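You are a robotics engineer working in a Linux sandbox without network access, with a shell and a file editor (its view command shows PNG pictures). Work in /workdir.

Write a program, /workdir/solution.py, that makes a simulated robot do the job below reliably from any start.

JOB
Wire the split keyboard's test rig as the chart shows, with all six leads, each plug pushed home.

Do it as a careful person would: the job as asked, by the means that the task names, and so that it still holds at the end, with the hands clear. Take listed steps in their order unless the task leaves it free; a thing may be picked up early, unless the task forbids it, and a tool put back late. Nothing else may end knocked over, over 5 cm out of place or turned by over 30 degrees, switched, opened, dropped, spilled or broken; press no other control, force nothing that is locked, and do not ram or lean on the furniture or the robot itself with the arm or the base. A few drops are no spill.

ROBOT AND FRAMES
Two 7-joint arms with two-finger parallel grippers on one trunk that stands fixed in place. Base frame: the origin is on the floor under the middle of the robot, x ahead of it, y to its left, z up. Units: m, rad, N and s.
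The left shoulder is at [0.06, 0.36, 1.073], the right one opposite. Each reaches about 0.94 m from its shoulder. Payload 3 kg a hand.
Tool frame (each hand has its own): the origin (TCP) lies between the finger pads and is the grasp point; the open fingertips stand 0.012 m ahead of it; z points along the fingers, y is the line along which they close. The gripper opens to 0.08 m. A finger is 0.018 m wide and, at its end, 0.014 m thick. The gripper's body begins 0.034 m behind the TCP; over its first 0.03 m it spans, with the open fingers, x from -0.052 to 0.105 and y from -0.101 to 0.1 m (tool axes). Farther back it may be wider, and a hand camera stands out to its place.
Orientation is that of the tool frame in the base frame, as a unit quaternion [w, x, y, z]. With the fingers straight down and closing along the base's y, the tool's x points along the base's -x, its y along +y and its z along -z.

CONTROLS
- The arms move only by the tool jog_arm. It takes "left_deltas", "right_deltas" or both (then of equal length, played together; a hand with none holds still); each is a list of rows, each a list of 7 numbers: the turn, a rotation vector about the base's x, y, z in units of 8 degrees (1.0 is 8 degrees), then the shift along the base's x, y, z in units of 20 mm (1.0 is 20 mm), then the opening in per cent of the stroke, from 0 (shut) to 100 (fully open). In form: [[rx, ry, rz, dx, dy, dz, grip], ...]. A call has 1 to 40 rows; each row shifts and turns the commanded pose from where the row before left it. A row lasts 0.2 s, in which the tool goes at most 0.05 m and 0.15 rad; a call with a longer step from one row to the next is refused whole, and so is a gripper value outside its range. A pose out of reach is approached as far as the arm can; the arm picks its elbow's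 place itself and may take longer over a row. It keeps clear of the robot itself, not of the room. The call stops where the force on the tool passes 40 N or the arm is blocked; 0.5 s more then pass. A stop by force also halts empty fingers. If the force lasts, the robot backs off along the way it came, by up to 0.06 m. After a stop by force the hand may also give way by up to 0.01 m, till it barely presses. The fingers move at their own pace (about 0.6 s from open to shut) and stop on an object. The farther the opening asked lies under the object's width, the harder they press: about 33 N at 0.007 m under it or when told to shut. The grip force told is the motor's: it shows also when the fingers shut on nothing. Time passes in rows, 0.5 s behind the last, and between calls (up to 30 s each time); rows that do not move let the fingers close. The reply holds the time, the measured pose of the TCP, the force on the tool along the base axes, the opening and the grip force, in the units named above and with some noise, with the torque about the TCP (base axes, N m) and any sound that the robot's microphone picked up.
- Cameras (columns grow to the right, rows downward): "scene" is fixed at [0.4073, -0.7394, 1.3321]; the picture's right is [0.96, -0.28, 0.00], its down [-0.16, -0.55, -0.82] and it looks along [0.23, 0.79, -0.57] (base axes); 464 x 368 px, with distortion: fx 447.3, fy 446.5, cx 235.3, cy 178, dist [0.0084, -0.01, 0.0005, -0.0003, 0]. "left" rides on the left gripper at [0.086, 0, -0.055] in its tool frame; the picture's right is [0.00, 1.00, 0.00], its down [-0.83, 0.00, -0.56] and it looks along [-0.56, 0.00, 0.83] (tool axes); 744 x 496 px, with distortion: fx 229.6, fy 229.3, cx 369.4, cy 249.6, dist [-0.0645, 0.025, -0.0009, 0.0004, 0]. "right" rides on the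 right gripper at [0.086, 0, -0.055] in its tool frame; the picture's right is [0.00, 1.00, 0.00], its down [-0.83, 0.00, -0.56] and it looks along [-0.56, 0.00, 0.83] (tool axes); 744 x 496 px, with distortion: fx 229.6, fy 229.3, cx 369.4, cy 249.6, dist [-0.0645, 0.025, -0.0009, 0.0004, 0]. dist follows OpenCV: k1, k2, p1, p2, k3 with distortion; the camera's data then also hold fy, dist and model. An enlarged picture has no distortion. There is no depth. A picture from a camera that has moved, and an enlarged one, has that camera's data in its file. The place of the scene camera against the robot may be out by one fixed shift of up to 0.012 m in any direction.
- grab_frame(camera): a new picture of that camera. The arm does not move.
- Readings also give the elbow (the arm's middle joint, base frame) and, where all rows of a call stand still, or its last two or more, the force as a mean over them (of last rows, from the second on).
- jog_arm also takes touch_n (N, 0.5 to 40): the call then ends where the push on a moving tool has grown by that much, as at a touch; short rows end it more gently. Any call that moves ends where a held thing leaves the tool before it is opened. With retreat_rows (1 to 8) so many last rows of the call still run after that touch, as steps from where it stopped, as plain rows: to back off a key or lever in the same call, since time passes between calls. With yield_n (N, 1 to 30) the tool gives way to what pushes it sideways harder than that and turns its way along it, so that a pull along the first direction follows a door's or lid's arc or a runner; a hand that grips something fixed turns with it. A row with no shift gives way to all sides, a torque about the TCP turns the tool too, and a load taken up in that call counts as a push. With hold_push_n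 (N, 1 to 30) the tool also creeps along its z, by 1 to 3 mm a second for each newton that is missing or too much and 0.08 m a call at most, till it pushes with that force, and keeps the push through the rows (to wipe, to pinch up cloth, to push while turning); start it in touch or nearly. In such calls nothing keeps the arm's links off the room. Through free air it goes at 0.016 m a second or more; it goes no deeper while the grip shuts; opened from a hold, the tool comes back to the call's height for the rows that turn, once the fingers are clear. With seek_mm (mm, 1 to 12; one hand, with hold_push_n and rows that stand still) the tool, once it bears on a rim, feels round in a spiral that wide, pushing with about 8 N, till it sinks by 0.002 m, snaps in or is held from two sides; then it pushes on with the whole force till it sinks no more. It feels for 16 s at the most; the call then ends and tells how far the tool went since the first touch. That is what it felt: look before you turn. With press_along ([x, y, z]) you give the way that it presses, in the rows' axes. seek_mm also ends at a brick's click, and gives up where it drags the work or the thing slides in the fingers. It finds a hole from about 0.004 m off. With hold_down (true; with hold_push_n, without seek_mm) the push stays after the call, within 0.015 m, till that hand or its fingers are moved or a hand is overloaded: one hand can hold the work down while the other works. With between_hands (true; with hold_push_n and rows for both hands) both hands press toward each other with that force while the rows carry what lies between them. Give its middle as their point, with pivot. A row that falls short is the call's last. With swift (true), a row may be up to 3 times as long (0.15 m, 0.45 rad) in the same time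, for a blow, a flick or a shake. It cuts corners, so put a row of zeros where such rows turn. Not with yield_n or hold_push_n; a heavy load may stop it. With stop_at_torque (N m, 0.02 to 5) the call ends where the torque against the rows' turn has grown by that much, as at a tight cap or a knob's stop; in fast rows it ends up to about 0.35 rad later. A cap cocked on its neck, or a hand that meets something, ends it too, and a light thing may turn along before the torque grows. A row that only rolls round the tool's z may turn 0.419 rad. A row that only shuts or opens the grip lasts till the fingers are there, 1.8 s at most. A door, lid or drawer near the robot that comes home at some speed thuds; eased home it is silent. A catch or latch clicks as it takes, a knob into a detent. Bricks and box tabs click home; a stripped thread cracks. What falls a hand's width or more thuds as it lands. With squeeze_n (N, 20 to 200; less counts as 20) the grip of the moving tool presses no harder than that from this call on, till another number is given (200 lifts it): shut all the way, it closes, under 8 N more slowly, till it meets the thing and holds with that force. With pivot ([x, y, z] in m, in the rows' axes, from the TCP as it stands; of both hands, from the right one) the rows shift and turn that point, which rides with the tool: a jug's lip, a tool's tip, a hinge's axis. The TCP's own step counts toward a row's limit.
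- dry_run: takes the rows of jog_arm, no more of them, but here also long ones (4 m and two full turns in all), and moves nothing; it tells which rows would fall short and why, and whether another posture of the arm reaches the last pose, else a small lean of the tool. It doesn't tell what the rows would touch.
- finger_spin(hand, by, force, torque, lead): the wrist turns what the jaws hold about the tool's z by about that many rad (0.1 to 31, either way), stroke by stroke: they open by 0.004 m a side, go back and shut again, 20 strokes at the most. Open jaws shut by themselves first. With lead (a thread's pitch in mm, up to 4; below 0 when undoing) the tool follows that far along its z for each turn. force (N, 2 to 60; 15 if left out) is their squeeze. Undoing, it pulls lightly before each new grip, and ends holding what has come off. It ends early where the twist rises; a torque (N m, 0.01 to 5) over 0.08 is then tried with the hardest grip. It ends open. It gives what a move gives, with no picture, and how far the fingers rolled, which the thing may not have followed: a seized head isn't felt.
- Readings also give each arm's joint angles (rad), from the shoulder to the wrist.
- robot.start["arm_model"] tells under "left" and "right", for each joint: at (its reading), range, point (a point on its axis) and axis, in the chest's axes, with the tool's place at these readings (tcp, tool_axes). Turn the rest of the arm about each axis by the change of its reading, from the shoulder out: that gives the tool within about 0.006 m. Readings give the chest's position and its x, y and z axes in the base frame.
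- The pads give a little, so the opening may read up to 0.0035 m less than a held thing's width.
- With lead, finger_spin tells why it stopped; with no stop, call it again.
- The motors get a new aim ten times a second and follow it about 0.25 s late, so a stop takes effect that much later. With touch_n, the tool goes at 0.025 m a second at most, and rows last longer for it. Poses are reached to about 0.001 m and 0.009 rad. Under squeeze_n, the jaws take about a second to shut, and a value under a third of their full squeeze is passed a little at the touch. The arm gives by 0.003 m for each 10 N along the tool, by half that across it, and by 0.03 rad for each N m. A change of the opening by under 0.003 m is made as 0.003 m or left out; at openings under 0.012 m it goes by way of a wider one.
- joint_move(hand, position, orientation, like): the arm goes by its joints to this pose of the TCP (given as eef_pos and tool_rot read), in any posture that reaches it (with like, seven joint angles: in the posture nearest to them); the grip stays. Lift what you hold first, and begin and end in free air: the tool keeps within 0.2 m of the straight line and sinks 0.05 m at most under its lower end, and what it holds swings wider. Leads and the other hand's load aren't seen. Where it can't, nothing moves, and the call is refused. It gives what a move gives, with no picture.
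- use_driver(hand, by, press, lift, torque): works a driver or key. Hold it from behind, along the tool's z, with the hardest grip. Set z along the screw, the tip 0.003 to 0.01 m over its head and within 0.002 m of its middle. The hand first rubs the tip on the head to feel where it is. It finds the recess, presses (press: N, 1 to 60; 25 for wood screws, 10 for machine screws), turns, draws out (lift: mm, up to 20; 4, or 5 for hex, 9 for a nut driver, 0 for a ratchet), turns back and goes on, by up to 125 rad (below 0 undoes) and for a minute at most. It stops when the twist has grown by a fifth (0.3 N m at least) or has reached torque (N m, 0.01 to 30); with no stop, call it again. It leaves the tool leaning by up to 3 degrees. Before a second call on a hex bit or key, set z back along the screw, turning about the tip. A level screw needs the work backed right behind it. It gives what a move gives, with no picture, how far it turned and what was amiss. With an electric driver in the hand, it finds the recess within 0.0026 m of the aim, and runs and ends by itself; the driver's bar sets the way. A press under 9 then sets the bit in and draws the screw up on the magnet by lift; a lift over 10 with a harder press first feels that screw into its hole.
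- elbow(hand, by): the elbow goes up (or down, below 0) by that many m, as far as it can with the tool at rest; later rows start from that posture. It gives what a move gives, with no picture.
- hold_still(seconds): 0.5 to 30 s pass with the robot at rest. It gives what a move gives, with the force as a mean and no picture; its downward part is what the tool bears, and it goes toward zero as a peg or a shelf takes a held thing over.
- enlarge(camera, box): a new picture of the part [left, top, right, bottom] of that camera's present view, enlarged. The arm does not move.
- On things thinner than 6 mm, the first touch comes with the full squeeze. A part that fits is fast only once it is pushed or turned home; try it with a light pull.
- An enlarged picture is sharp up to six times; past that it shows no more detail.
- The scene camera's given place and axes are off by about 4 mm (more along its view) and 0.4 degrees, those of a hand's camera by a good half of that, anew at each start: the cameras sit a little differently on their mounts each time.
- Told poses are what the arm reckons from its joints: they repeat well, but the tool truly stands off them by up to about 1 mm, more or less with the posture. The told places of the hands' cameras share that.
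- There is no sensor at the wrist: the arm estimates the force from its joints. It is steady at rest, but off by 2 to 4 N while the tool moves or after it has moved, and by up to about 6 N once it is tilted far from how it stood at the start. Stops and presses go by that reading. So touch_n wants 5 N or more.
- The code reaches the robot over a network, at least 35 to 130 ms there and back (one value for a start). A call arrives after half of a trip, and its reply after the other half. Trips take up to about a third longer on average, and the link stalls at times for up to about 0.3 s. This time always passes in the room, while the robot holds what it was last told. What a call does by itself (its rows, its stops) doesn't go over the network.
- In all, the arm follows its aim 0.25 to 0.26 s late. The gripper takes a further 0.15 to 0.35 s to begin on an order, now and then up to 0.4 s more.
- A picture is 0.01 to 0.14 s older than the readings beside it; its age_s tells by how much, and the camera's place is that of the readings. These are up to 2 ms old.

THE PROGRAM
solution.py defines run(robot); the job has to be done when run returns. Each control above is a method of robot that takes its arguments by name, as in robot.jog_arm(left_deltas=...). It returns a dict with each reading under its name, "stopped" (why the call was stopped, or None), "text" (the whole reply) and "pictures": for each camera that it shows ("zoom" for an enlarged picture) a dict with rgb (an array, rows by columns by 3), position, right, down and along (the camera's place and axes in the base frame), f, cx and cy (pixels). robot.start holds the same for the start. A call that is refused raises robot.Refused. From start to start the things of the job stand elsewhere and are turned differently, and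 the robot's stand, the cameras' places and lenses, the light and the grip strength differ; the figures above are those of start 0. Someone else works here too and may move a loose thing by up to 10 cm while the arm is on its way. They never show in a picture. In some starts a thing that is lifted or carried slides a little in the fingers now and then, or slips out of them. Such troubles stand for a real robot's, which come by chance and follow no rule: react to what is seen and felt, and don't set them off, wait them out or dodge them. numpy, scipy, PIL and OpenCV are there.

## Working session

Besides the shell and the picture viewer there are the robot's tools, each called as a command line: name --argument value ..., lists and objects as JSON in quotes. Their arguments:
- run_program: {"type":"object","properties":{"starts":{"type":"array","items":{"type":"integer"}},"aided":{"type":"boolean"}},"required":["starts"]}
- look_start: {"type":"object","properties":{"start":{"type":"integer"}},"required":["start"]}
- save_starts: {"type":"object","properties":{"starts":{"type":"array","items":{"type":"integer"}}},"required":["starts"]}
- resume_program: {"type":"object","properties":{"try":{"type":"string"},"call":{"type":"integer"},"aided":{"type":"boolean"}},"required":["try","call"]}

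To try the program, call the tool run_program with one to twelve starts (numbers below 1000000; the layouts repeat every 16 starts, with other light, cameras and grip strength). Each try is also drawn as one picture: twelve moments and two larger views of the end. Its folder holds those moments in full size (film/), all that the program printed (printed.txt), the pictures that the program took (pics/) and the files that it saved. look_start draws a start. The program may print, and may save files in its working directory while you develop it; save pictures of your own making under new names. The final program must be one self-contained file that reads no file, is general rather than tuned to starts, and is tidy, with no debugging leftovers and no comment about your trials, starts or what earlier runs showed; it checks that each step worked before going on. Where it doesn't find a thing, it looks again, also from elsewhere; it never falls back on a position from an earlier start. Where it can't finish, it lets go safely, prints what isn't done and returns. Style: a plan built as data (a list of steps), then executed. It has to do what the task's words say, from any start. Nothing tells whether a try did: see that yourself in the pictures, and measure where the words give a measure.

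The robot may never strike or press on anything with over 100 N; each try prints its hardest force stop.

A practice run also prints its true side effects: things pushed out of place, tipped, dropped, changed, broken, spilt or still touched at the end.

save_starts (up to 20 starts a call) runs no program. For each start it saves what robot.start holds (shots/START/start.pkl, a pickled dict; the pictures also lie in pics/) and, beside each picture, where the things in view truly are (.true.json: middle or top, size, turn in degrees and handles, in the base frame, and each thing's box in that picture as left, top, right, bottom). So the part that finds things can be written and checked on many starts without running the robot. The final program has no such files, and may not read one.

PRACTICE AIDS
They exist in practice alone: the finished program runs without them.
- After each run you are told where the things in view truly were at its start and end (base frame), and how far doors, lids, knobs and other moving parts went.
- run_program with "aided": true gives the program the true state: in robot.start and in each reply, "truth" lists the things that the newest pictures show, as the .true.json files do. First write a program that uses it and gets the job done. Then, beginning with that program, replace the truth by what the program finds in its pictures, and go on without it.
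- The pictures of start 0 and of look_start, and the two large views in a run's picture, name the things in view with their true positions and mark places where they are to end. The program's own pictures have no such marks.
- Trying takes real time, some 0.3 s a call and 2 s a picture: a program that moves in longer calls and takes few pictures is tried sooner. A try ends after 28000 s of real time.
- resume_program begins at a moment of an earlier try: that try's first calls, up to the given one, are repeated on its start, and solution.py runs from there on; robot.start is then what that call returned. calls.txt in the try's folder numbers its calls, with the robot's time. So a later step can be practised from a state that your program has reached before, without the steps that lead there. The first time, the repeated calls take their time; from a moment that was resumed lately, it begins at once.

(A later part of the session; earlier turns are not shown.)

```bash
cd /workdir && ls && wc -l src/*.py && cat build.sh && cat src/h_plan.py
```

```text
base.py
build.sh
calib.pkl
dev.py
devwrap.py
ed.py
exp.py
kin.py
lg.sh
lib.py
lib0.py
lib1.py
mont.py
ob.py
obs.py
old
old_c_plugs.py
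pics
pr.py
runs
shots
sl.sh
solution.py
src
start0
t1.py
t10.py
t11.py
t12.py
t13.py
t14.py
t15.py
t16.py
t17.py
t18.py
t19.py
t2.py
t20.py
t21.py
t22.py
t23.py
t24.py
t25.py
t3.py
t4.py
t5.py
t6.py
t7.py
t8.py
t9.py
tri.py
vd.py
view
   63 src/a_geometry.py
  182 src/b_vision.py
  186 src/c_plugs.py
  320 src/d_arm.py
   58 src/e_survey.py
  301 src/f_pick.py
  168 src/g_insert.py
   52 src/h_plan.py
 1330 total
#!/bin/bash
# build.sh [dev] [extra file]
cd /workdir
python - "$@" <<'P'
import sys,glob
s='\n\n\n'.join(open(f).read().strip('\n') for f in sorted(glob.glob('src/[a-h]_*.py')))+'\n'
if len(sys.argv)>1:
    s+=open('devwrap.py').read()
    for f in sys.argv[2:]: s+='\n'+open(f).read()
compile(s,'solution.py','exec'); open('solution.py','w').write(s); print(len(s.split('\n')),'lines')
P
# ---------------------------------------------------------------- the plan

CHART = (("red", "tester POWER L", "left POWER"),       # the back row first, while it can be reached
         ("red", "tester POWER R", "right POWER"),
         ("white", "tester USB", "left USB"),
         ("yellow", "tester SCAN L", "left SCAN"),
         ("yellow", "tester SCAN R", "right SCAN"),
         ("blue", "left LINK", "right LINK"))

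Step = namedtuple("Step", "title action arguments")


def clear_hands(station):
    for hand in station.hands.values():
        park(hand)


def make_plan():
    plan = [Step("find the rig", survey, ())]
    for colour, *ends in CHART:
        lead = Lead(colour, tuple(ends))
        plan += [Step(f"plug the {colour} lead into {end}", plug_in, (lead, end)) for end in ends]
    return plan + [Step("clear the hands", clear_hands, ())]


def recover(station, step):
    """After a setback: lays down what is held and brings the hands up."""
    for hand in station.hands.values():
        try:
            if hand.held:
                lay_down(hand, step.arguments[0])
        except Setback as setback:
            print(f"laying the plug down: {setback}")
        if hand.opening < 0.005 or hand.place[2] < station.top + 0.04:
            let_go(hand)


def carry_out(station, step, attempts=3):
    for _ in range(attempts):
        try:
            step.action(station, *step.arguments)
            return True
        except Setback as setback:
            print(f"{step.title}: {setback}")
            recover(station, step)
    return False


def run(robot):
    station = Station(robot)
    undone = [step.title for step in make_plan() if not carry_out(station, step)]
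    print("Not done: " + "; ".join(undone) if undone else "All six leads are plugged in.")
```

```bash
cd /workdir && cat src/g_insert.py
```

```text
# ---------------------------------------------------------------- carrying and plugging in

def upright_attitude(hand, socket):
    """The hand's attitude and joint angles for setting the held plug in the socket."""
    tool, joints, strain = plugging_attitude(hand, hand.held, socket)
    if np.isinf(strain):
        raise Setback("the plug sits too crooked for its socket")
    return tool, joints


def hang_and_lay(hand, lead, socket):
    """Lifts the whole lead free and lays its other plug down again, pointing away from the socket."""
    station, axes, mouth = hand.station, hand.axes, hand.station.sockets[socket]
    aside = (0.13 if hand.held.is_round else -0.02) * lead.onward(station, socket)
    wished = np.array([station.middle[0] - 0.2, mouth[1] + aside, station.bench])
    above = at_height(wished, station.bench + 0.42)
    hand.glide((hand.place + 0.03 * Z, axes), (at_height(0.5 * (hand.place + above), station.bench + 0.2), axes),
               (above, axes), pace=(0.012, 0.022, 0.03))
    lead.laid = landing = free_spot(hand.picture(), hand, lead.colour, wished, 0.055, 0.12)
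    tool = upright_attitude(hand, socket)[0]
    away = unit((mouth - landing) * [1, 1, 0])
    above = at_height(landing - 0.045 * X - 0.02 * away, above[2])
    roomy = above - Y * SIDE[hand.name] * max(SIDE[hand.name] * above[1] - 0.17, 0)    # the wrist turns over here
    hand.swing(roomy, attitude(180, 10), UPRIGHT[-1:])
    hand.swing(roomy - 0.02 * Z, tool, WRIST_OVER)
    hand.glide(*[(at_height(above + ahead * away, station.bench + height), tool)
                 for ahead, height in ((0, 0.40), (0, 0.33), (0.05, 0.27), (0.14, 0.15))], pace=0.015)


def bring_round(hand, socket):
    """Lifts a plug whose lead is already plugged in at its other end, and sets it upright."""
    station = hand.station
    place = np.array([station.middle[0] - 0.12, hand.place[1], station.top + 0.1])
    hand.glide((hand.place + 0.03 * Z, hand.axes), (place, hand.axes), pace=(0.012, 0.022))
    tool, joints = upright_attitude(hand, socket)
    if hand.axes[0, 0] < 0.7:
        hand.swing(place, attitude(180, 10), UPRIGHT[-1:])
    hand.swing(place, tool, [joints])


def sight_held(hand):
    """Measures how the plug sits between the fingers now."""
    view = hand.picture(hand.place + hand.axes @ hand.held.place, 0.025)
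    plug = measure_held(view, hand.held, hand.place, hand.axes)
    if plug.quality < 0.3:
        raise Setback("the plug was not made out between the fingers")
    hand.held = plug


def rings_in_sight(view, station, socket, size):
    """The empty sockets of that socket's box that the view shows within the size of it, as name: place."""
    known, seen = station.sockets[socket], {}
    for colour, names in SOCKETS.items():
        for likeness, centre in find_rings(view, colour, known - size, known + size, known[2], size / 130):
            name = min(names, key=lambda n: np.linalg.norm(station.sockets[n] - centre))
            expected = np.linalg.norm(station.sockets[name] - centre) < 0.002
            if (expected or likeness > 0.82) and box_of(name) == box_of(socket) and name not in station.filled:
                seen.setdefault(name, centre)
    return seen


def follow_box(station, seen):
    """If the sockets were seen elsewhere than they were known to be, their whole box has been moved."""
    old, new = np.array([station.sockets[name] for name in seen]), np.array(list(seen.values()))
    if abs(new - old).max() > 0.002:
        before, after = old - old.mean(0), new - new.mean(0)
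        spin = turn(Z, np.degrees(np.arctan2(np.cross(before, after)[:, 2].sum(), (before * after).sum())))
        for name in station.sockets:
            if box_of(name) == box_of(next(iter(seen))):
                station.sockets[name] = new.mean(0) + spin @ (station.sockets[name] - old.mean(0))


def sight_box(hand, socket):
    """Checks that the socket's box is where it was. Says whether any of its sockets could be seen."""
    station = hand.station
    for size in (0.065, 0.14):
        seen = rings_in_sight(hand.picture(station.sockets[socket], size), station, socket, size)
        if seen:
            follow_box(station, seen)
            return True
    return False


def take_aim(hand, lead, socket):
    """Measures the held plug and the socket from just before it. Returns the pose in which they touch."""
    station, onward = hand.station, lead.onward(hand.station, socket)
    for look, (back, aside) in enumerate(((0.05, 0.018), (0.06, -0.018), (0.08, 0.035))):   # the cord hides what is ahead
        tool = upright_attitude(hand, socket)[0]
        hover = station.sockets[socket] + [-back, onward * aside, 0.025] - tool @ hand.held.tip
        height = np.clip(hand.place[2], hover[2], hover[2] + 0.06)
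        hand.glide((at_height(hover, height), tool), (hover, tool), pace=0.02)
        if look == 0:
            sight_held(hand)
        if sight_box(hand, socket):
            break
    tool = upright_attitude(hand, socket)[0]
    return station.sockets[socket] - tool @ hand.held.tip, tool


def feel_for_hole(hand, touch, reach):
    """Lets the pin feel round on the socket's rim, by up to the reach (mm). Says whether it went in."""
    ended = hand.station.call("jog_arm", hold_push_n=10, seek_mm=reach, press_along=[0, 0, -1],
                              **{f"{hand.name}_deltas": [[0] * 7] * 3})
    return touch[2] - hand.place[2] > (0.001 if ended else 0.005)


def push_home(hand, socket):
    """Sets a plug upright whose pin is in the hole, and pushes ever harder, then rocks it. Says whether it snapped in."""
    station, mouth = hand.station, hand.station.sockets[socket]
    hand.jog((hand.place - 0.03 * Z, hand.axes), pace=0.002, touch_n=7)
    place, axes = hand.place, hand.axes
    lean = np.degrees(np.arcsin(np.cross(Z, unit(place + axes @ hand.held.rear - mouth)) @ axes[:, 1]))
    lean = np.clip(lean - np.clip(lean, -1.5, 1.5), -10, 10)
    for rock, force in ((0, 19), (0, 27), (5, 27), (-5, 27), (0, 34)):
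        if "snap" in station.heard:
            break
        for share in (1, 0.5, 0):
            spin = turn(axes[:, 1], share * (rock - lean))
            start, tool = at_height(mouth + spin @ (place - mouth), hand.place[2]), spin @ axes
            if hand.clearance(start[None] - 0.005 * Z, tool[None])[0] > -0.001:
                break
        hand.jog((start, tool), (start - 0.03 * Z, tool), pace=0.003, touch_n=force)
    return "snap" in station.heard


def grip_afresh(hand, socket):
    """Lets the plug stand in the socket by itself, and grips it again without strain."""
    angle = np.degrees(np.arccos(-hand.axes[2, 2]))
    hand.held = nominal_hold(hand.held.colour, angle)
    place = hand.station.sockets[socket] + (0.005 - hand.held.shape.pin) * Z - hand.axes @ hand.held.tip
    hand.jog(opening=2 * hand.held.shape.wide + 0.008)
    hand.glide((place, hand.axes), pace=0.003)
    hand.jog(opening=0)


def seat(hand, socket):
    """Pushes the plug home, or else draws it out again. Says whether it is home."""
    for _ in range(3):
        if push_home(hand, socket):
            return True
        if not hand.jog((hand.place + 0.007 * Z, hand.axes), pace=0.001, touch_n=10):
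            return False
        grip_afresh(hand, socket)
    let_go(hand)
    raise Setback("the plug is stuck short of home")


def insert(hand, lead, socket):
    """Aims the plug at the socket by sight, feels it into the hole and pushes it home."""
    hand.station.heard.discard("snap")
    for reach in (3, 3, 5, 5):
        touch, tool = take_aim(hand, lead, socket)
        hand.glide((touch + 0.016 * Z, tool), (touch + 0.004 * Z, tool), pace=(0.01, 0.004))
        if feel_for_hole(hand, touch, reach) and seat(hand, socket):
            hand.station.filled.add(socket)
            return
        hand.glide((at_height(hand.place, touch[2] + 0.022), hand.axes), pace=0.006)
    raise Setback("the plug did not go home")


def plug_in(station, lead, socket):
    hand = pick_up(station, lead, socket)
    if lead.anchor(station) is None:
        hang_and_lay(hand, lead, socket)
    else:
        bring_round(hand, socket)
    insert(hand, lead, socket)
    let_go(hand)
```

```bash
cd /workdir && cat src/d_arm.py src/f_pick.py
```

```text
# ---------------------------------------------------------------- arms

STROKE = 0.08
UPRIGHT = [np.array([0.3, 0.6, 0.0, 1.9, 0.0, 0.9, roll]) for roll in (1.2, -0.8, -2.8)]
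WRIST_OVER = [np.array([0.5 - 0.5 * swivel, 0.9, swivel, 1.7, -2.4, 0.6, -0.3]) for swivel in (0.0, -0.5, -1.0)]


class Setback(Exception):
    """Something did not work out; the step may be tried afresh."""


class Refusal(Setback):
    """The robot refused a call, and nothing moved."""


def block(xs, ys, zs, spacing=0.012):
    ticks = [np.linspace(a, b, max(2, int(abs(b - a) / spacing) + 1)) for a, b in (xs, ys, zs)]
    points = np.stack(np.meshgrid(*ticks, indexing="ij"), -1).reshape(-1, 3)
    return points[np.any([np.isin(points[:, k], ends) for k, ends in enumerate((xs, ys, zs))], axis=0)]


HAND_BODY = np.concatenate([
    block((-0.016, 0.016), (-0.100, 0.100), (-0.035, -0.045)),            # palm
    block((-0.024, 0.024), (-0.102, 0.102), (-0.055, -0.100), 0.02),
    block((-0.052, -0.029), (-0.018, 0.018), (-0.044, -0.082)),           # box opposite the camera
    [[x, 0, -0.044] for x in np.arange(-0.049, -0.03, 0.003)],
    [[x, y, z] for x, z in ((0.093, -0.050), (0.107, -0.069), (0.075, -0.059), (0.088, -0.082), (0.055, -0.075))
     for y in (-0.014, 0, 0.014)],                                        # camera
    *[CIRCLE[::2] * 0.044 + [0, 0, z] for z in (-0.111, -0.15)]])         # wrist


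def finger_corners(gap):
    """Points on the two fingers in the tool frame, one array for each."""
    finger = np.array([[x, gap / 2 + share * thick, z] for z, thick in ((0.012, 0.014), (-0.007, 0.015), (-0.021, 0.020),
                                                                       (-0.035, 0.026))
                       for x in (-0.009, 0, 0.009) for share in (0, 0.5, 1)])
    return finger, finger * [1, -1, 1]


def box_distance(points, boxes):
    """For each set of points, how far it stays out of all boxes (low and high corners)."""
    points = points[..., None, :].astype(np.float32)
    return np.maximum(boxes[:, 0] - points, points - boxes[:, 1]).max(-1).min((-1, -2))


class Kinematics:
    def __init__(self, start, hand):
        model = start["arm_model"][hand]
        chest, origin = np.array(start["chest axes"], float), np.array(start["chest position"], float)
        self.zero, self.range = np.array(model["at"], float), np.array(model["range"], float)
        self.points = np.array(model["point"]) @ chest + origin
        self.axes = unit(np.array(model["axis"]) @ chest)
        self.tcp = np.array(model["tcp"]) @ chest + origin
        self.tool = Rotation.from_matrix((np.array(model["tool_axes"]) @ chest).T).as_matrix()
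        self.cross = np.cross(np.eye(3), self.axes[:, None])

    def forward(self, joints):
        """For rows of joint angles: the tool's places and axes, and the joints' points and axes."""
        spin, shift = np.tile(np.eye(3), (len(joints), 1, 1)), np.zeros((len(joints), 3))
        points, axes = [], []
        for k, angle in enumerate((joints - self.zero).T[:, :, None, None]):
            points.append(spin @ self.points[k] + shift)
            axes.append(spin @ self.axes[k])
            spin = spin @ (np.eye(3) + np.sin(angle) * self.cross[k] + (1 - np.cos(angle)) * self.cross[k] @ self.cross[k])
            shift = points[k] - spin @ self.points[k]
        return spin @ self.tcp + shift, spin @ self.tool, np.stack(points, 1), np.stack(axes, 1)

    def inverse(self, places, tools, seeds):
        """Joint angles near the seeds for rows of poses, and a strain for each: infinite where out of reach."""
        joints, low, high = np.array(seeds, float), self.range[:, 0] + 0.06, self.range[:, 1] - 0.06
        low[3] = 0.6
        for n in range(45):
            place, tool, points, axes = self.forward(joints)
            error = np.c_[places - place, 0.3 * turn_between(tool, tools)]
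            if n == 44 or (n > 15 and abs(error).max() < 2e-4):
                break
            ease = np.clip(np.minimum(joints - low, high - joints) / 0.3, 0.05, 1)
            jacobian = np.concatenate([np.cross(axes, place[:, None] - points), 0.3 * axes], 2).transpose(0, 2, 1)
            wish = (n < 15) * (0.1 * (seeds - joints) + 0.15 * (1 - ease) * np.sign(low + high - 2 * joints))
            weighted = (jacobian * ease[:, None]).transpose(0, 2, 1)
            rest = error[..., None] - jacobian @ wish[..., None]
            step = wish + (weighted @ np.linalg.solve(jacobian @ weighted + 3e-4 * np.eye(6), rest))[..., 0]
            joints = np.clip(joints + step / np.maximum(1, abs(step).max(1, keepdims=True) / 0.5), low, high)
        tight = 1 - np.clip(np.minimum(joints - low, high - joints) / 0.4, 0, 1)
        strain = (tight ** 2).sum(1) + 0.15 * joints[:, 2] ** 2 + 0.5 * np.maximum(joints[:, 2], 0) ** 2
        return joints, np.where(abs(error).max(1) < 5e-4, strain, np.inf)

    def bulges(self, joints):
        """The middles of balls that wrap the wrist and the forearm."""
        place, tool, points, axes = self.forward(joints)
        wrist, elbow = points[:, 5], points[:, 3]
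        return np.stack([place - 0.2 * tool[:, :, 2], wrist + 0.04 * axes[:, 5], wrist - 0.04 * axes[:, 5],
                         0.7 * wrist + 0.3 * elbow, 0.35 * wrist + 0.65 * elbow, elbow], 1)


class Hand:
    """One arm with its gripper and camera."""

    def __init__(self, station, name):
        self.station, self.name = station, name
        self.kinematics = Kinematics(station.readings, name)
        self.opening = self.gap
        self.mount, self.mat = np.zeros(6), None
        self.held = None    # the plug between the fingers, in the tool frame

    def reading(self, key):
        return np.array(self.station.readings[f"{self.name}_{key}"], float)

    @property
    def place(self):
        return self.reading("eef_pos")

    @property
    def axes(self):
        return Rotation.from_quat(np.roll(self.reading("tool_rot"), -1)).as_matrix()

    @property
    def joints(self):
        return self.reading("joint angles")

    @property
    def gap(self):
        return float(self.reading("finger_gap"))

    def clearance(self, places, tools, joints=None, gap=None):
        """For rows of poses, the room (m) that is left beyond a safe margin."""
        boxes, bench = self.station.obstacles(), self.station.bench
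        fingers = np.concatenate(finger_corners(self.gap if gap is None else gap))
        body, fingers = (places[:, None] + part @ tools.transpose(0, 2, 1) for part in (HAND_BODY, fingers))
        room = [box_distance(body, boxes) - 0.0015, body[..., 2].min(1) - bench - 0.014,
                box_distance(fingers, boxes) - 0.001, fingers[..., 2].min(1) - bench + 0.004]
        if joints is not None:
            balls = self.kinematics.bulges(joints)
            room += [box_distance(balls, boxes) - 0.06, balls[..., 2].min(1) - bench - 0.07]
        return np.min(room, axis=0)

    def postures(self, places, tools, seeds, gap=None):
        """For rows of poses, the easiest joint angles and their strain: infinite where there are none that clear."""
        count = len(seeds)
        places, tools = np.repeat(places, count, 0), np.repeat(tools, count, 0)
        joints, strain = self.kinematics.inverse(places, tools, np.tile(seeds, (len(places) // count, 1)))
        found = np.isfinite(strain)
        if found.any():
            strain[found] += np.where(self.clearance(places[found], tools[found], joints[found], gap) > 0, 0, np.inf)
        best = strain.reshape(-1, count).argmin(1) + np.arange(0, len(strain), count)
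        return joints[best], strain[best]

    def reaches(self, place, axes, seeds, gap=None):
        return np.isfinite(self.postures(place[None], axes[None], seeds, gap)[1][0])

    def jog(self, *poses, pace=0.04, opening=None, **options):
        """Straight moves through (place, axes) poses, at one pace (m a row) or one each. Returns what stopped them."""
        self.opening = self.opening if opening is None else opening
        grip, rows = float(np.clip(100 * self.opening / STROKE, 0, 100)), []
        place, axes = self.place, self.axes
        poses = poses or [(place, axes)]
        for (next_place, next_axes), step in zip(poses, np.resize(pace, len(poses))):
            shift, spin = next_place - place, turn_between(axes, next_axes)
            count = int(max(np.linalg.norm(shift) / step, np.linalg.norm(spin) / 0.14)) + 1
            rows += [np.r_[spin / count / np.radians(8), shift / count / 0.02, grip].tolist()] * count
            place, axes = next_place, next_axes
        for first in range(0, len(rows), 40):
            stopped = self.station.call("jog_arm", **{f"{self.name}_deltas": rows[first:first + 40]}, **options)
            if stopped:
                return stopped
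        return None

    def glide(self, *poses, **options):
        """A jog through free air that has to arrive."""
        stopped = self.jog(*poses, **options)
        if not stopped and np.linalg.norm(self.place - poses[-1][0]) > 0.004:    # after a push the aim lies off the tool
            stopped = self.jog(poses[-1], pace=0.01)
        self.confirm(stopped, poses[-1][0])

    def move_joints(self, place, axes, joints):
        """One joint move; says whether the robot accepted it."""
        try:
            stopped = self.station.call("joint_move", hand=self.name, position=place.tolist(), like=joints.tolist(),
                                        orientation=np.roll(Rotation.from_matrix(axes).as_quat(), 1).tolist())
        except Refusal:
            return False
        self.confirm(stopped, place)
        return True

    def swing(self, place, axes, seeds):
        """A move by the joints: in two halves if it is refused whole, and higher up if the way is not clear."""
        start, start_axes = self.place, self.axes
        for rise in (0, 0.07, 0.15):
            height = max(start[2], place[2]) + rise
            begin, end = (at_height(start, height), at_height(place, height)) if rise else (start, place)
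            (first,), (first_strain,) = self.postures(begin[None], start_axes[None], [self.joints])
            (last,), (last_strain,) = self.postures(end[None], axes[None], seeds)
            if np.isinf(last_strain) or (rise and np.isinf(first_strain)):
                continue
            path = np.linspace(first if rise else self.joints, last, 17)[1:]
            places, tools = self.kinematics.forward(path)[:2]
            if self.clearance(places, tools, path).min() < 0.004:
                continue
            if rise:
                self.glide((begin, start_axes))
            if self.move_joints(end, axes, last) or \
                    self.move_joints(places[7], tools[7], path[7]) and self.move_joints(end, axes, last):
                if rise:
                    self.glide((place, axes))
                return
            start, start_axes = self.place, self.axes
        raise Setback(f"the {self.name} arm has no clear way")

    def go(self, place, axes, seeds, opening=None):
        """To a pose in free air: straight if the arm can keep its posture, else by the joints."""
        shares = np.linspace(0, 1, 9)[1:, None]
        places = self.place + shares * (place - self.place)
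        tools = Rotation.from_rotvec(shares * turn_between(self.axes, axes)).as_matrix() @ self.axes
        joints, strain = self.postures(places, tools, [self.joints], opening)
        same_wrist = (joints[-1, 4] > -1.2) == (seeds[0][4] > -1.2)
        if strain.max() < 1.0 and same_wrist and abs(np.diff(np.r_[[self.joints], joints], axis=0)).max() < 0.4:
            self.glide((place, axes), opening=opening)
            return
        self.swing(place, axes, seeds)
        if opening is not None and abs(opening - self.opening) > 0.001:
            self.jog(opening=opening)

    def confirm(self, stopped, place):
        if self.held and self.gap < 0.005:
            self.held = None
            raise Setback("the plug slipped out of the fingers")
        if stopped or np.linalg.norm(self.place - place) > 0.01:
            raise Setback(f"the {self.name} arm fell short: {stopped}")

    def picture(self, around=None, size=0.045):
        """The camera's whole view, or an enlargement of what lies within the size of the point."""
        self.station.settle()
        if around is None:
            picture = self.station.robot.grab_frame(camera=self.name)["pictures"][self.name]
        else:
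            lens = self.lens()
            uv = lens.project(around + size * np.r_[np.eye(3), -np.eye(3)])
            limit = np.array(lens.rgb.shape[1::-1])
            low = np.clip(uv.min(0), 0, limit - 40)
            high = np.clip(uv.max(0), low + 40, limit)
            box = [int(v) for v in np.r_[low, high]]
            picture = self.station.robot.enlarge(camera=self.name, box=box)["pictures"]["zoom"]
        view = View(picture, self.name, self.axes, self.mount, self.mat)
        parts = [finger * [1.1, 1.04, 1] for finger in finger_corners(self.gap)]
        if self.held:
            parts.append(self.held.place + block((-0.013, 0.013), (-0.005, 0.005), (-0.004, 0.004)) @ self.held.axes.T)
        view.hidden = [self.place + part @ self.axes.T for part in parts]
        return view

    def lens(self):
        """The camera as it stands now, without a new picture."""
        start = self.station.robot.start
        picture = dict(start["pictures"][self.name])
        spin = self.axes @ Rotation.from_quat(np.roll(start[f"{self.name}_tool_rot"], -1)).as_matrix().T
        picture["position"] = self.place + spin @ (np.array(picture["position"]) - start[f"{self.name}_eef_pos"])
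        picture.update({key: spin @ picture[key] for key in ("right", "down", "along")})
        return View(picture, self.name, self.axes, self.mount)


class Station:
    """The robot, and what it knows of the bench and the rig."""

    def __init__(self, robot):
        self.robot, self.readings = robot, robot.start
        self.hands = {name: Hand(self, name) for name in HANDS}
        self.sockets = {}       # name: the middle of its mouth
        self.filled = set()     # the sockets that hold their plug
        self.mirages = []       # where something seemed to be a plug but could not be measured as one
        self.heard = set()      # the sounds that nobody has dealt with yet
        self.at_rest = True
        self.top = 0.78         # the height of the rig's boxes, until it is measured

    @property
    def bench(self):
        return self.top - 0.04

    @property
    def middle(self):
        return self.sockets["tester USB"]

    def call(self, tool, **arguments):
        try:
            self.readings = getattr(self.robot, tool)(**arguments)
        except self.robot.Refused as refusal:
            raise Refusal(f"{tool} was refused: {refusal}") from refusal
        self.at_rest = tool == "hold_still"
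        for line in self.readings["text"].splitlines():
            if "heard" in line:
                self.heard |= {sound for sound in ("snap", "pop") if sound in line}
< truncated lines 290-333 >
...ug of it was last laid down

    def anchor(self, station):
        """The mouth of the socket that already holds this lead, if there is one."""
        return next((station.sockets[end] for end in self.ends if end in station.filled), None)

    def onward(self, station, socket):
        """Along y, the way from this socket to the lead's other one."""
        return np.sign(sum(station.sockets[end][1] - station.sockets[socket][1] for end in self.ends))


def grip_angles(socket, anchored):
    """Between fingers and plug, best first. Over the back row the hand has to slope; over a rising cord it must not."""
    if socket not in FRONT_ROW:
        return 62, 65, 68
    return (75, 79, 70) if anchored else (72, 76, 68)


def nominal_hold(colour, angle):
    along = turn(Y, -angle) @ Z
    place = GRIP_DEPTH * Z + along * (GRIP_BACK - SHAPES[colour].body / 2)
    return Plug(colour, place, np.c_[along, Y, np.cross(along, Y)])


def plugging_attitude(hand, held, socket):
    """The hand's attitude that sets the held plug upright in the socket, with its joint angles and their strain."""
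    station = hand.station
    first, last = station.row(socket)[[0, -1]]
    swings = np.array([0, 6, -6, 12, -12, 18, -18] if held.is_round else [0, 2, -2, 4, -4])
    along = unit(held.along * [1, 0, 1])
    across = Y if held.is_round else unit(held.axes[:, 1] - along * (along @ held.axes[:, 1]))
    in_hand = np.array([along, across, np.cross(along, across)])
    for lean in (0, 2, 4, 6):    # a slight lean lifts the hand off the box's edge
        tools = turn(Y, lean) @ plug_axes(heading(first - last) + 90 + swings, 90) @ in_hand
        places = station.sockets[socket] + [0.002, 0, -held.shape.pin] - tools @ held.tip
        joints, strain = hand.postures(places, tools, WRIST_OVER, 2 * held.shape.wide + 0.008)
        strain += abs(swings) / 30 + lean / 10
        if np.isfinite(strain).any():
            break
    best = strain.argmin()
    return tools[best], joints[best], strain[best]


def choose_hand(station, lead, socket, spot):
    """The hand that most easily reaches both the socket and the plug's place."""
    hold = nominal_hold(lead.colour, grip_angles(socket, lead.anchor(station) is not None)[0])

    def effort(hand):
        reach = hand.postures(at_height(spot, station.top + 0.06)[None], attitude(0, 15)[None], UPRIGHT, 0.02)[1][0]
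        parked = abs(hand.place[1]) > PARKED[1] - 0.02
        return min(plugging_attitude(hand, hold, socket)[2], 10) + reach + 0.15 * parked - SIDE[hand.name] * spot[1]

    return take_turn(station, min(station.hands.values(), key=effort).name)


def cord_cover(view, points, colours=SOCKETS):
    return np.max([view.sample(view.colour(name), points) for name in colours], axis=0)


def cover_beside(view, plug, bench, behind):
    """How much other leads cover the bench beside a finger-wide piece of the plug: (distances, shares)."""
    along, across = unit(plug.along * [1, 1, 0]), unit(np.cross(Z, plug.along))
    ahead, aside = np.meshgrid(np.linspace(-0.01, 0.01, 21) - behind, np.arange(0.0025, 0.028, 0.001))
    cover = 0
    for sign in (-1, 1):
        edge = at_height(plug.place, bench + CORD_HEIGHT / 2) + sign * plug.shape.wide * across
        points = edge + ahead[..., None] * along + sign * aside[..., None] * across
        in_sight = abs(unit(np.cross(points - view.place, plug.along)) @ (plug.place - view.place)) > plug.shape.wide + 0.003
        cover += (cord_cover(view, points) * in_sight).mean(1)
    return aside[:, 0], cover


def elbow_room(view, plug, bench):
    """How far to both sides of the plug's body the bench is bare of cords."""
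    aside, cover = cover_beside(view, plug, bench, 0.005)
    return aside[np.argmax(np.r_[cover[:-1] > 0.15, True])]


def look_down(hand, y, azimuth):
    """A picture of the bench in front of the rig."""
    x, _, top = hand.station.middle
    tilt, ahead = (-10, -0.16) if azimuth == 0 else (0, -0.15)
    hand.go(np.array([x + ahead, y, top + 0.13]), attitude(azimuth, tilt), UPRIGHT, STROKE)
    return hand.picture()


def loose_plugs(view, station, colour):
    x, y, _ = station.middle
    low, high = max(view.place[1] - 0.25, y - 0.33), min(view.place[1] + 0.25, y + 0.33)
    plugs = spot_plugs(view, colour, (x - 0.31, low), (x - 0.01, high), station.bench + SHAPES[colour].thin)
    return [plug for plug in plugs if plug.quality > 0.72
            and sum(np.linalg.norm(plug.place - mirage) < 0.015 for mirage in station.mirages) < 2]


def find_plug(station, lead, socket):
    """Looks for the plug that is to go into the socket. Returns a rough pose, and the view of the bench."""
    anchor, (x, y, _) = lead.anchor(station), station.middle
    between = np.mean([station.sockets[end][1] for end in lead.ends])
    spot = np.array([x - 0.12, between, station.bench]) if lead.laid is None else lead.laid
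    hand = choose_hand(station, lead, socket, spot)
    facing = 0 if anchor is None else 180
    for shift, azimuth in ((0, facing), (0, 180 - facing), (0.12, 0), (-0.12, 0), (0.24, 0), (-0.24, 0)):
        if abs(spot[1] + shift - y) > 0.3:
            continue
        view = look_down(hand, spot[1] + shift, azimuth)
        plugs = loose_plugs(view, station, lead.colour)
        if anchor is not None:
            plugs = [plug for plug in plugs if np.linalg.norm(plug.place - anchor) < 0.33]
        if plugs:
            break
    else:
        raise Setback(f"no loose {lead.colour} plug was found")
    plugs = [plug for plug in plugs if plug.quality > max(p.quality for p in plugs) - 0.2]
    if anchor is not None:
        return min(plugs, key=lambda p: np.linalg.norm(p.place - spot) - 0.06 * p.along @ unit(p.place - anchor)), view
    if lead.laid is None and len(SOCKETS[lead.colour]) > 2:    # of two like leads, the one on this side
        spot = max(plugs, key=lambda plug: (between - y) * plug.place[1]).place
    nearest = min(plugs, key=lambda plug: np.linalg.norm(plug.place - spot))
    pair = [plug for plug in plugs if np.linalg.norm(plug.place - nearest.place) < 0.08]
    return max(pair, key=lambda p: min(elbow_room(view, p, station.bench), 0.021)
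               + 0.02 * lead.onward(station, socket) * p.place[1]), view


def examine(hand, guess):
    """Measures a lying plug from two sides. Returns it, or None, and the view from most nearly above."""
    station, axes, views = hand.station, attitude(heading(guess.along), 8), []
    over = guess.place + 0.06 * guess.along + 0.09 * Z
    over[0] = min(over[0], station.middle[0] - 0.06)
    inward = axes[:, 1] * np.sign(axes[:, 1] @ (station.middle - 0.2 * X - over))
    for aside in (0.07, -0.005):
        hand.go(over + aside * inward, axes, UPRIGHT, STROKE)
        views.insert(0, hand.picture(guess.place, 0.045))
    seen = spot_plugs(views[0], guess.colour, guess.place - 0.035, guess.place + 0.035, guess.place[2])
    if seen:
        plug = measure_lying(views, min(seen, key=lambda p: np.linalg.norm(p.place - guess.place) - 0.03 * p.quality))
        if plug.quality > 0.45:
            return plug, views[0]
    station.mirages.append(guess.place)
    return None, views[0]


def lowest_fingertip(place, axes, gap):
    return (place + np.concatenate(finger_corners(gap)) @ axes.T)[:, 2].min()


def grasp_pose(station, plug, angle):
    """The hand's pose for gripping a lying plug, with the camera on the cord's side."""
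    across = unit(np.cross(Z, plug.along))
    fingers = np.cos(np.radians(angle)) * plug.along + np.sin(np.radians(angle)) * np.cross(across, plug.along)
    axes = np.c_[np.cross(across, fingers), across, fingers]
    place = plug.place + plug.along * (plug.shape.body / 2 - GRIP_BACK) - GRIP_DEPTH * fingers
    return place + Z * max(station.bench - 0.0005 - lowest_fingertip(place, axes, 0.02), 0), axes


def come_down(hand, place, axes, opening, slack):
    """Lowers the open fingers gently; what they land on, they roll aside by spreading. Says whether they got down."""
    for _ in range(2):
        hand.glide((place + 0.018 * Z, axes), pace=0.015)
        if hand.opening != opening:
            hand.jog(opening=opening)
        hand.jog((place + 0.004 * Z, axes), (place, axes), pace=(0.003, 0.001), touch_n=7)
        if hand.place[2] < place[2] + slack:
            return True
        hand.jog((hand.place - 0.0015 * Z, axes))
        hand.jog(opening=opening + 0.04)
    return False


def close_on(hand, plug, place, axes, opening, gaps, slack=0.003):
    """Shuts the fingers around the plug. Says whether they now hold it, by the gap they leave."""
    hand.go(place + 0.06 * Z, axes, UPRIGHT, opening)
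    if come_down(hand, place, axes, opening, slack):
        hand.jog(opening=0)
        if gaps[0] < hand.gap < gaps[1]:
            hand.held = plug.moved(-hand.axes.T @ hand.place, hand.axes.T).centred()
            return True
        hand.jog(opening=opening)
    hand.glide((place + 0.06 * Z, axes), pace=0.015)
    return False


def grip_for_plugging(hand, lead, socket, plug, room):
    """Says whether the plug could be gripped at an angle that suits the socket."""
    width = 2 * plug.shape.wide
    opening = width + 2 * np.clip(room - 0.016, 0.004, 0.009)
    for angle in grip_angles(socket, lead.anchor(hand.station) is not None):
        place, axes = grasp_pose(hand.station, plug, angle)
        if hand.reaches(place, axes, UPRIGHT, opening) and \
                np.isfinite(plugging_attitude(hand, nominal_hold(lead.colour, angle), socket)[2]):
            return close_on(hand, plug, place, axes, opening, (width - 0.0028, width + 0.0006))
    return False


def grip_for_shifting(hand, plug, view):
    """Pinches the plug somewhere along its length, with the fingertips above the cords around it."""
    bench, opening = hand.station.bench, 2 * plug.shape.wide + 0.008

    def crowding(behind):
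        aside, cover = cover_beside(view, plug, bench, behind)
        return cover[aside < 0.019].mean() + 4 * abs(behind)

    for behind in sorted((0, 0.012, -0.012, 0.023), key=crowding):
        place = plug.place - behind * plug.along + (GRIP_DEPTH - 0.001) * Z
        place[2] = max(place[2], bench + CORD_HEIGHT + 0.0115)
        slack = max(plug.place[2] + plug.shape.thin * (behind < 0.02) + 0.01 - place[2], 0.003)
        for azimuth in heading(plug.along) + np.array([0, 180]):
            if hand.reaches(place, attitude(azimuth, 0), UPRIGHT, opening):
                if close_on(hand, plug, place, attitude(azimuth, 0), opening, (0.005, opening - 0.003), slack):
                    return True
                break
    return False


def free_spot(view, hand, colour, wished, room, leeway, lying=None):
    """Where near the wished place a plug can lie with that much room from the other leads."""
    station = hand.station
    grid = level_grid(wished - [0.12, 0.25, 0], wished + [0.12, 0.25, 0], station.bench + CORD_HEIGHT / 2, 0.0015)
    cover = cord_cover(view, grid, [name for name in SOCKETS if name != colour])
    if lying is not None:
        beside = abs((grid - lying.place) @ unit(np.cross(Z, lying.along))) > 0.02
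        cover = np.maximum(cover, beside * cord_cover(view, grid, [colour]))
    free = 0.0015 * cv2.distanceTransform((cv2.blur(cover, (3, 3)) < 0.4).astype(np.uint8), cv2.DIST_L2, 3)
    offset, detour = grid - station.middle, abs(grid - wished)
    barred = (abs(offset[..., 0] + 0.155) > 0.085) | (abs(offset[..., 1]) > 0.25) | (detour > [0.07, leeway, 1]).any(-1)
    cramped = np.maximum(ARM_ROOM - np.linalg.norm((grid - hand.kinematics.points[1])[..., :2], axis=-1), 0)
    crowded = 0.25 * np.maximum(1 - free / room, 0) + 0.6 * np.maximum(1 - free / 0.028, 0)
    cost = crowded + np.linalg.norm(detour * [1.8, 1, 0], axis=-1) + barred + 20 * cramped
    return grid.reshape(-1, 3)[cost.argmin()]


def lay_down(hand, lead, view=None, lying=None, roll=0):
    """Lays the held plug on a free part of the bench, so that it can be gripped for plugging in."""
    station, anchor, held = hand.station, lead.anchor(hand.station), hand.held
    x, y, top = station.middle
    azimuth = 0 if anchor is None and (hand.axes @ held.along)[0] > 0.3 else 180
    wished = np.array([x - (0.19 if azimuth else 0.09), np.clip(hand.place[1], y - 0.2, y + 0.2), station.bench])
    if anchor is not None:    # a flat plug lies flat where its cord runs straight out from the socket
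        wished[1] = anchor[1] + np.clip(hand.place[1] - anchor[1], -0.1, 0.1) * held.is_round
    tilt = np.clip(np.degrees(np.arcsin(held.along[2])), 0, 25) * (lying is None)

    def hold_over(point):
        tool = attitude((azimuth if anchor is None else heading(point - anchor)) + 180 * (held.along[0] > 0), tilt)
        over = at_height(point - tool @ held.place, max(hand.place[2], top + 0.07))
        hand.glide((at_height(hand.place, over[2]), hand.axes), (over, hand.axes), pace=0.02)
        hand.go(over, tool, UPRIGHT)
        return over, tool

    if view is None:
        hold_over(wished)
        view = hand.picture()
    spot = free_spot(view, hand, lead.colour, wished, 0.036, 0.2 if anchor is None else 0.12, lying)
    above, axes = hold_over(spot)
    axes = axes @ turn(X, roll)
    place = at_height(above, station.bench + 0.018 + 0.0008 * abs(roll))
    hand.glide((above, axes), (place + 0.025 * Z, axes), pace=0.02)
    hand.jog((place, axes), pace=0.003, touch_n=7)
    lead.laid = spot
    let_go(hand)


def let_go(hand):
    """Opens the fingers a little and draws them back, clear of the rig."""
    station, width, hand.held = hand.station, hand.gap, None
    hand.jog(opening=min(max(width, 0.011) + 0.01, STROKE))
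    back = hand.place - 0.035 * hand.axes[:, 2]
    if hand.axes[2, 2] < -0.65:
        hand.jog((back, hand.axes), (at_height(back, max(back[2], station.top + 0.06)), hand.axes), pace=(0.012, 0.03))
    else:
        away = np.array([min(back[0], station.middle[0] - 0.11), back[1], station.top + 0.07])
        hand.jog((back, hand.axes), (away, hand.axes), (away + 0.07 * Z, hand.axes), pace=(0.012, 0.025, 0.035))


def pick_up(station, lead, socket):
    """Grips the plug for this socket, first shifting it if it lies awkwardly. Returns the hand."""
    rolls, shifts = [0, 45, -45, 45, -45], 0
    for _ in range(5):
        guess, bench_view = find_plug(station, lead, socket)
        hand = choose_hand(station, lead, socket, guess.place)
        plug, view = examine(hand, guess)
        if plug is None:
            continue
        on_edge = not plug.is_round and abs(plug.axes[2, 2]) < 0.82
        room = elbow_room(view, plug, station.bench)
        if not on_edge and (room > 0.017 or shifts > 1) and grip_for_plugging(hand, lead, socket, plug, room):
            return hand
        if grip_for_shifting(hand, plug, view):
            lay_down(hand, lead, bench_view, plug, rolls.pop(0) if on_edge else 0)
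        shifts += 1
    raise Setback("the plug could not be gripped")
```

```bash
cd /workdir && cat > undef.py <<'E'
import sys,dis,builtins,types,importlib.util
spec=importlib.util.spec_from_file_location('s','/workdir/solution.py'); m=importlib.util.module_from_spec(spec); spec.loader.exec_module(m)
src=open('/workdir/solution.py').read()
code=compile(src,'solution.py','exec')
used=set()
def walk(c):
    for i in dis.get_instructions(c):
        if i.opname in('LOAD_GLOBAL',):
            used.add(i.argval)
            if not hasattr(m,i.argval) and not hasattr(builtins,i.argval): print('UNDEFINED',c.co_name,i.argval)
        if i.opname=='LOAD_NAME': used.add(i.argval)
    for k in c.co_consts:
        if isinstance(k,types.CodeType): walk(k)
walk(code)
print('unused:',[n for n in vars(m) if not n.startswith('__') and n not in used])
E
./build.sh && python undef.py; ./build.sh dev; sed -n 285,320p src/d_arm.py; sed -n 1,16p src/f_pick.py; cat devwrap.py; cat sl.sh lg.sh
```

```text
1341 lines
unused: ['wrap', 'run']
1422 lines
            raise Refusal(f"{tool} was refused: {refusal}") from refusal
        self.at_rest = tool == "hold_still"
        for line in self.readings["text"].splitlines():
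            if "heard" in line:
                self.heard |= {sound for sound in ("snap", "pop") if sound in line}
        return self.readings["stopped"]

    def settle(self):
        if not self.at_rest:
            self.call("hold_still", seconds=0.5)

    def row(self, socket):
        """The front-row sockets of the box that has this socket, from left to right."""
        return np.array([self.sockets[name] for name in FRONT_ROW if box_of(name) == box_of(socket)])

    def obstacles(self):
        """Boxes (low and high corners) around the rig, the plugs in it and the furniture beside it."""
        if not self.sockets:
            return np.array([[[0.3, -1, 0], [2, 1, self.top + 0.03]]], np.float32)
        x, y, top = self.middle
        boxes = [((x + 0.13, y - 0.3, 0), (2, 2, top + 0.24)),                  # the charts
                 ((x - 0.12, -2, 0), (2, y - 0.40, top + 0.20)),                # the cabinet
                 ((x, -2, 0), (2, y - 0.45, top + 0.35)),                       # what stands on it
                 ((x - 0.24, y + 0.315, 0), (x - 0.115, 2, top - 0.012)),       # the tray
                 ((x - 0.24, y + 0.345, 0), (2, 2, top - 0.012))]               # its neighbours
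        for name in ("left", "tester", "right"):
            row = self.row(name)
            low, high = row.min(0), row.max(0)
            boxes.append(((low[0] - 0.019, low[1] - 0.026, 0), (2, high[1] + 0.026, top)))
            if name != "tester":
                boxes.append(((low[0] + 0.03, low[1] - 0.01, 0), (2, high[1] + 0.01, top + 0.016)))
        boxes += [(self.sockets[name] - [0.007, 0.008, 0], self.sockets[name] + [0.007, 0.008, 0.04])
                  for name in self.filled]
        return np.array(boxes, np.float32)


# ---------------------------------------------------------------- taking a plug

GRIP_BACK = 0.0175   # the grip, behind the body's front
GRIP_DEPTH = 0.0085  # the plug's axis, ahead of the TCP
CORD_HEIGHT = 0.004
ARM_ROOM = 0.47      # nearer to its shoulder than this, an arm cannot lay a lead


@dataclass
class Lead:
    colour: str
    ends: tuple                 # its two sockets
    laid: np.ndarray = None     # where a plug of it was last laid down

    def anchor(self, station):
        """The mouth of the socket that already holds this lead, if there is one."""


# ================= dev only
import pickle as _pk, copy as _cp, time as _tm, traceback as _tb, os as _os
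np.set_printoptions(precision=4, suppress=True, linewidth=200)
_LOG = open('log.txt', 'w'); _N = [0, 0.0]
def _log(*a): print(*a, file=_LOG, flush=True)
def _slim(o):
    if isinstance(o, View): o = _cp.copy(o); o.maps = {}; return ('View', dict(o.__dict__))
    if isinstance(o, Plug): return ('Plug', dict(o.__dict__))
    if isinstance(o, Hand): return ('Hand', dict(name=o.name, readings={k: v for k, v in o.station.readings.items() if k not in ('pictures',)}, held=_slim(o.held), mount=o.mount, mat=o.mat))
    if isinstance(o, Station): return ('Station', {k: _slim(v) for k, v in o.__dict__.items() if k not in ('robot', 'readings')})
    if isinstance(o, Lead): return dict(o.__dict__)
    if isinstance(o, (list, tuple)): return [_slim(x) for x in o]
    if isinstance(o, dict): return {k: _slim(v) for k, v in o.items()}
    return o
def _show(o):
    if isinstance(o, Plug):
        e = Rotation.from_matrix(o.axes).as_euler('ZYX', degrees=True)
        return '<%s %s az%.0f p%.1f r%.0f q%.2f>' % (o.colour, o.place, *e, o.quality)
    if isinstance(o, Hand): return o.name + (' held(%s ang %.1f q%.2f)' % (o.held.place * 1000, np.degrees(np.arctan2(-o.held.along[0], o.held.along[2])), o.held.quality) if o.held else '')
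    if isinstance(o, (View, Station)): return '.'
    if isinstance(o, Lead): return o.colour
    if isinstance(o, (list, tuple)): return '[' + ' '.join(_show(x) for x in o) + ']'
    if isinstance(o, np.ndarray) and o.ndim > 1: return 'M'
    if isinstance(o, float): return '%.4f' % o
    return str(o)[:200]
_OBS = [False]; _VIEWS = []; _TRUTH = [None]
_os.makedirs('dump', exist_ok=True)
def _watch(name, dump=False):
    if name not in globals(): return
    f = globals()[name]
    def g(*a, **k):
        t = _tm.process_time(); n0 = len(_VIEWS); pre = _slim(a) if dump else None; r = None
        if name.startswith(('plug_in', 'recover', 'inspect', 'press')): _log('==', _N[0], name, _show(a))
        try:
            r = f(*a, **k); return r
        except Setback as e:
            _log('  !!', name, e); raise
        finally:
            _log('  >', _N[0], name, _show(a), '->', _show(r), 'cpu %.1f' % (_tm.process_time() - t))
            if dump: _pk.dump(dict(args=pre, after=_slim(a), result=_slim(r), views=_slim(_VIEWS[n0:]), truth=_TRUTH[0]), open('dump/%03d_%s.pkl' % (_N[0], name), 'wb'))
    globals()[name] = g
for _n in ('find_plug', 'examine', 'sight_held', 'sight_box', 'survey', 'free_spot', 'inspect'): _watch(_n, True)
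for _n in ('close_on', 'hang_and_lay', 'bring_round', 'insert', 'let_go', 'lay_down', 'plug_in', 'loose_plugs', 'elbow_room', 'recover', 'grip_for_shifting', 'grip_for_plugging', 'push_home', 'feel_for_hole', 'grip_afresh', 'take_aim'): _watch(_n)
_pic = Hand.picture
def _pic2(self, *a, **k):
    v = _pic(self, *a, **k)
    for o in _VIEWS[:-6]: o.maps = {}
    _VIEWS.append(v); return v
Hand.picture = _pic2
class _Rob:
    def __init__(s, r): s._r = r; s.start = r.start; s.Refused = r.Refused
    def __getattr__(s, n):
        def f(**k):
            _N[0] += 1
            try: o = getattr(s._r, n)(**k)
            except s.Refused as e: _log(_N[0], n, 'REFUSED', e); raise
            if o.get('truth'): _TRUTH[0] = o['truth']
            if 'left_eef_pos' in o:
                h = k.get('hand') or ('left' if 'left_deltas' in k else 'right'); _N[1] = o['time_s']
                ex = [l for l in o['text'].split('\n') if 'heard' in l or 'first touch' in l]
                z = Rotation.from_quat(np.roll(o[h + '_tool_rot'], -1)).as_matrix()[:, 2]
                if n != 'hold_still': _log(_N[0], 't%.0f' % o['time_s'], n[:5], h[0], len(k.get(h + '_deltas', ())), o[h + '_eef_pos'], 'z', z.round(2), 'gap', o[h + '_finger_gap'], 'F', o[h + '_wrist_force'], 'q', np.round(o[h + '_joint angles'], 2), 'STOP %s' % o['stopped'] if o['stopped'] else '', 'T%d' % k['touch_n'] if 'touch_n' in k else '', *ex)
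                if _OBS[0] and _N[0] > 30 and n != 'hold_still' and o[h + '_finger_gap'] < 0.06:
                    other = 'left' if h == 'right' else 'right'
                    if abs(o[other + '_eef_pos'][1]) > 0.47:
                        pic = s._r.enlarge(camera=other, box=[190, 70, 560, 320])['pictures']['zoom']
                        _os.makedirs('obs', exist_ok=True); cv2.imwrite('obs/%03d.jpg' % _N[0], pic['rgb'][:, :, ::-1])
                if k.get('touch_n', 0) >= 34 and 'snap' not in o['text']:
                    c = s.start['pictures']['scene']; p = (np.array(o[h + '_eef_pos']) - c['position']) @ np.array([c[a] for a in ('right', 'down', 'along')]).T
                    u, v = int(c['cx'] + c['f'] * p[0] / p[2]), int(c['cy'] + c['f'] * p[1] / p[2])
                    pic = s._r.enlarge(camera='scene', box=[u - 35, v - 28, u + 35, v + 28])['pictures']['zoom']
                    _os.makedirs('obs', exist_ok=True); cv2.imwrite('obs/%03d.jpg' % _N[0], pic['rgb'][:, :, ::-1])
            else: _log(_N[0], n, k.get('box', ''))
            return o
        return f
_run = run
def run(robot):
    try: _run(_Rob(robot))
    except Exception: _log(_tb.format_exc()); raise
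#!/bin/bash
/workdir/lg.sh $1 $2 $3 260 | grep "==\|!!\|STOP\|went\|heard\|examine\|sight_held\|REFUS\|grip_for_shifting\|push_home\|free_spot${4:+\|$4}" | sed -e 's/examine \[.*\] ->/examine/' -e 's/ F \[[^]]*\]//' -e 's/free_spot.*->/spot/' -e 's/sight_held \[[a-z]* held//' -e 's/grip_for_shifting.*->/shift/' -e 's/push_home.*->/push/' -e 's/topple.*/topple/' -e 's/jog_a //' -e 's/ \.\]$//' -e 's/\] -> None//' -e 's/ z \[[^]]*\]//' -e 's/plug_in \[\. //' | awk '!/!! plug_in/' | cut -c1-130
#!/bin/bash
# short log
grep -v "^[0-9]* \(grab\|enlarge\)\|recover\|elbow_room\|loose_plugs\|> [0-9]* \(plug_in\|let_go\|bring_round\|insert\|hang_and\)" /workdir/runs/$1/log.txt | sed -e 's/ q \[[^]]*\]//' -e 's/ cpu [0-9.]*//' -e 's/  */ /g' -e 's/STOP stopped in row . (.* hand)/STOP/' -e 's/; the commanded pose now lies on the row.s line, as far along as the tool got//' -e 's/; the commanded pose is now the measured one//' -e 's/the force on the tool changed by as much as was asked/touch/' -e 's/it sank and bears again, or is held from two sides/sank/' -e 's/the [a-z]* tool went since the first touch/went/' | awk -v a=$2 -v b=$3 '{n=($1=="=="||$1==">")?$2:$1; if(n+0>0)m=n+0; if(m>=a&&m<=b)print}' | cut -c1-${4:-200}
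```

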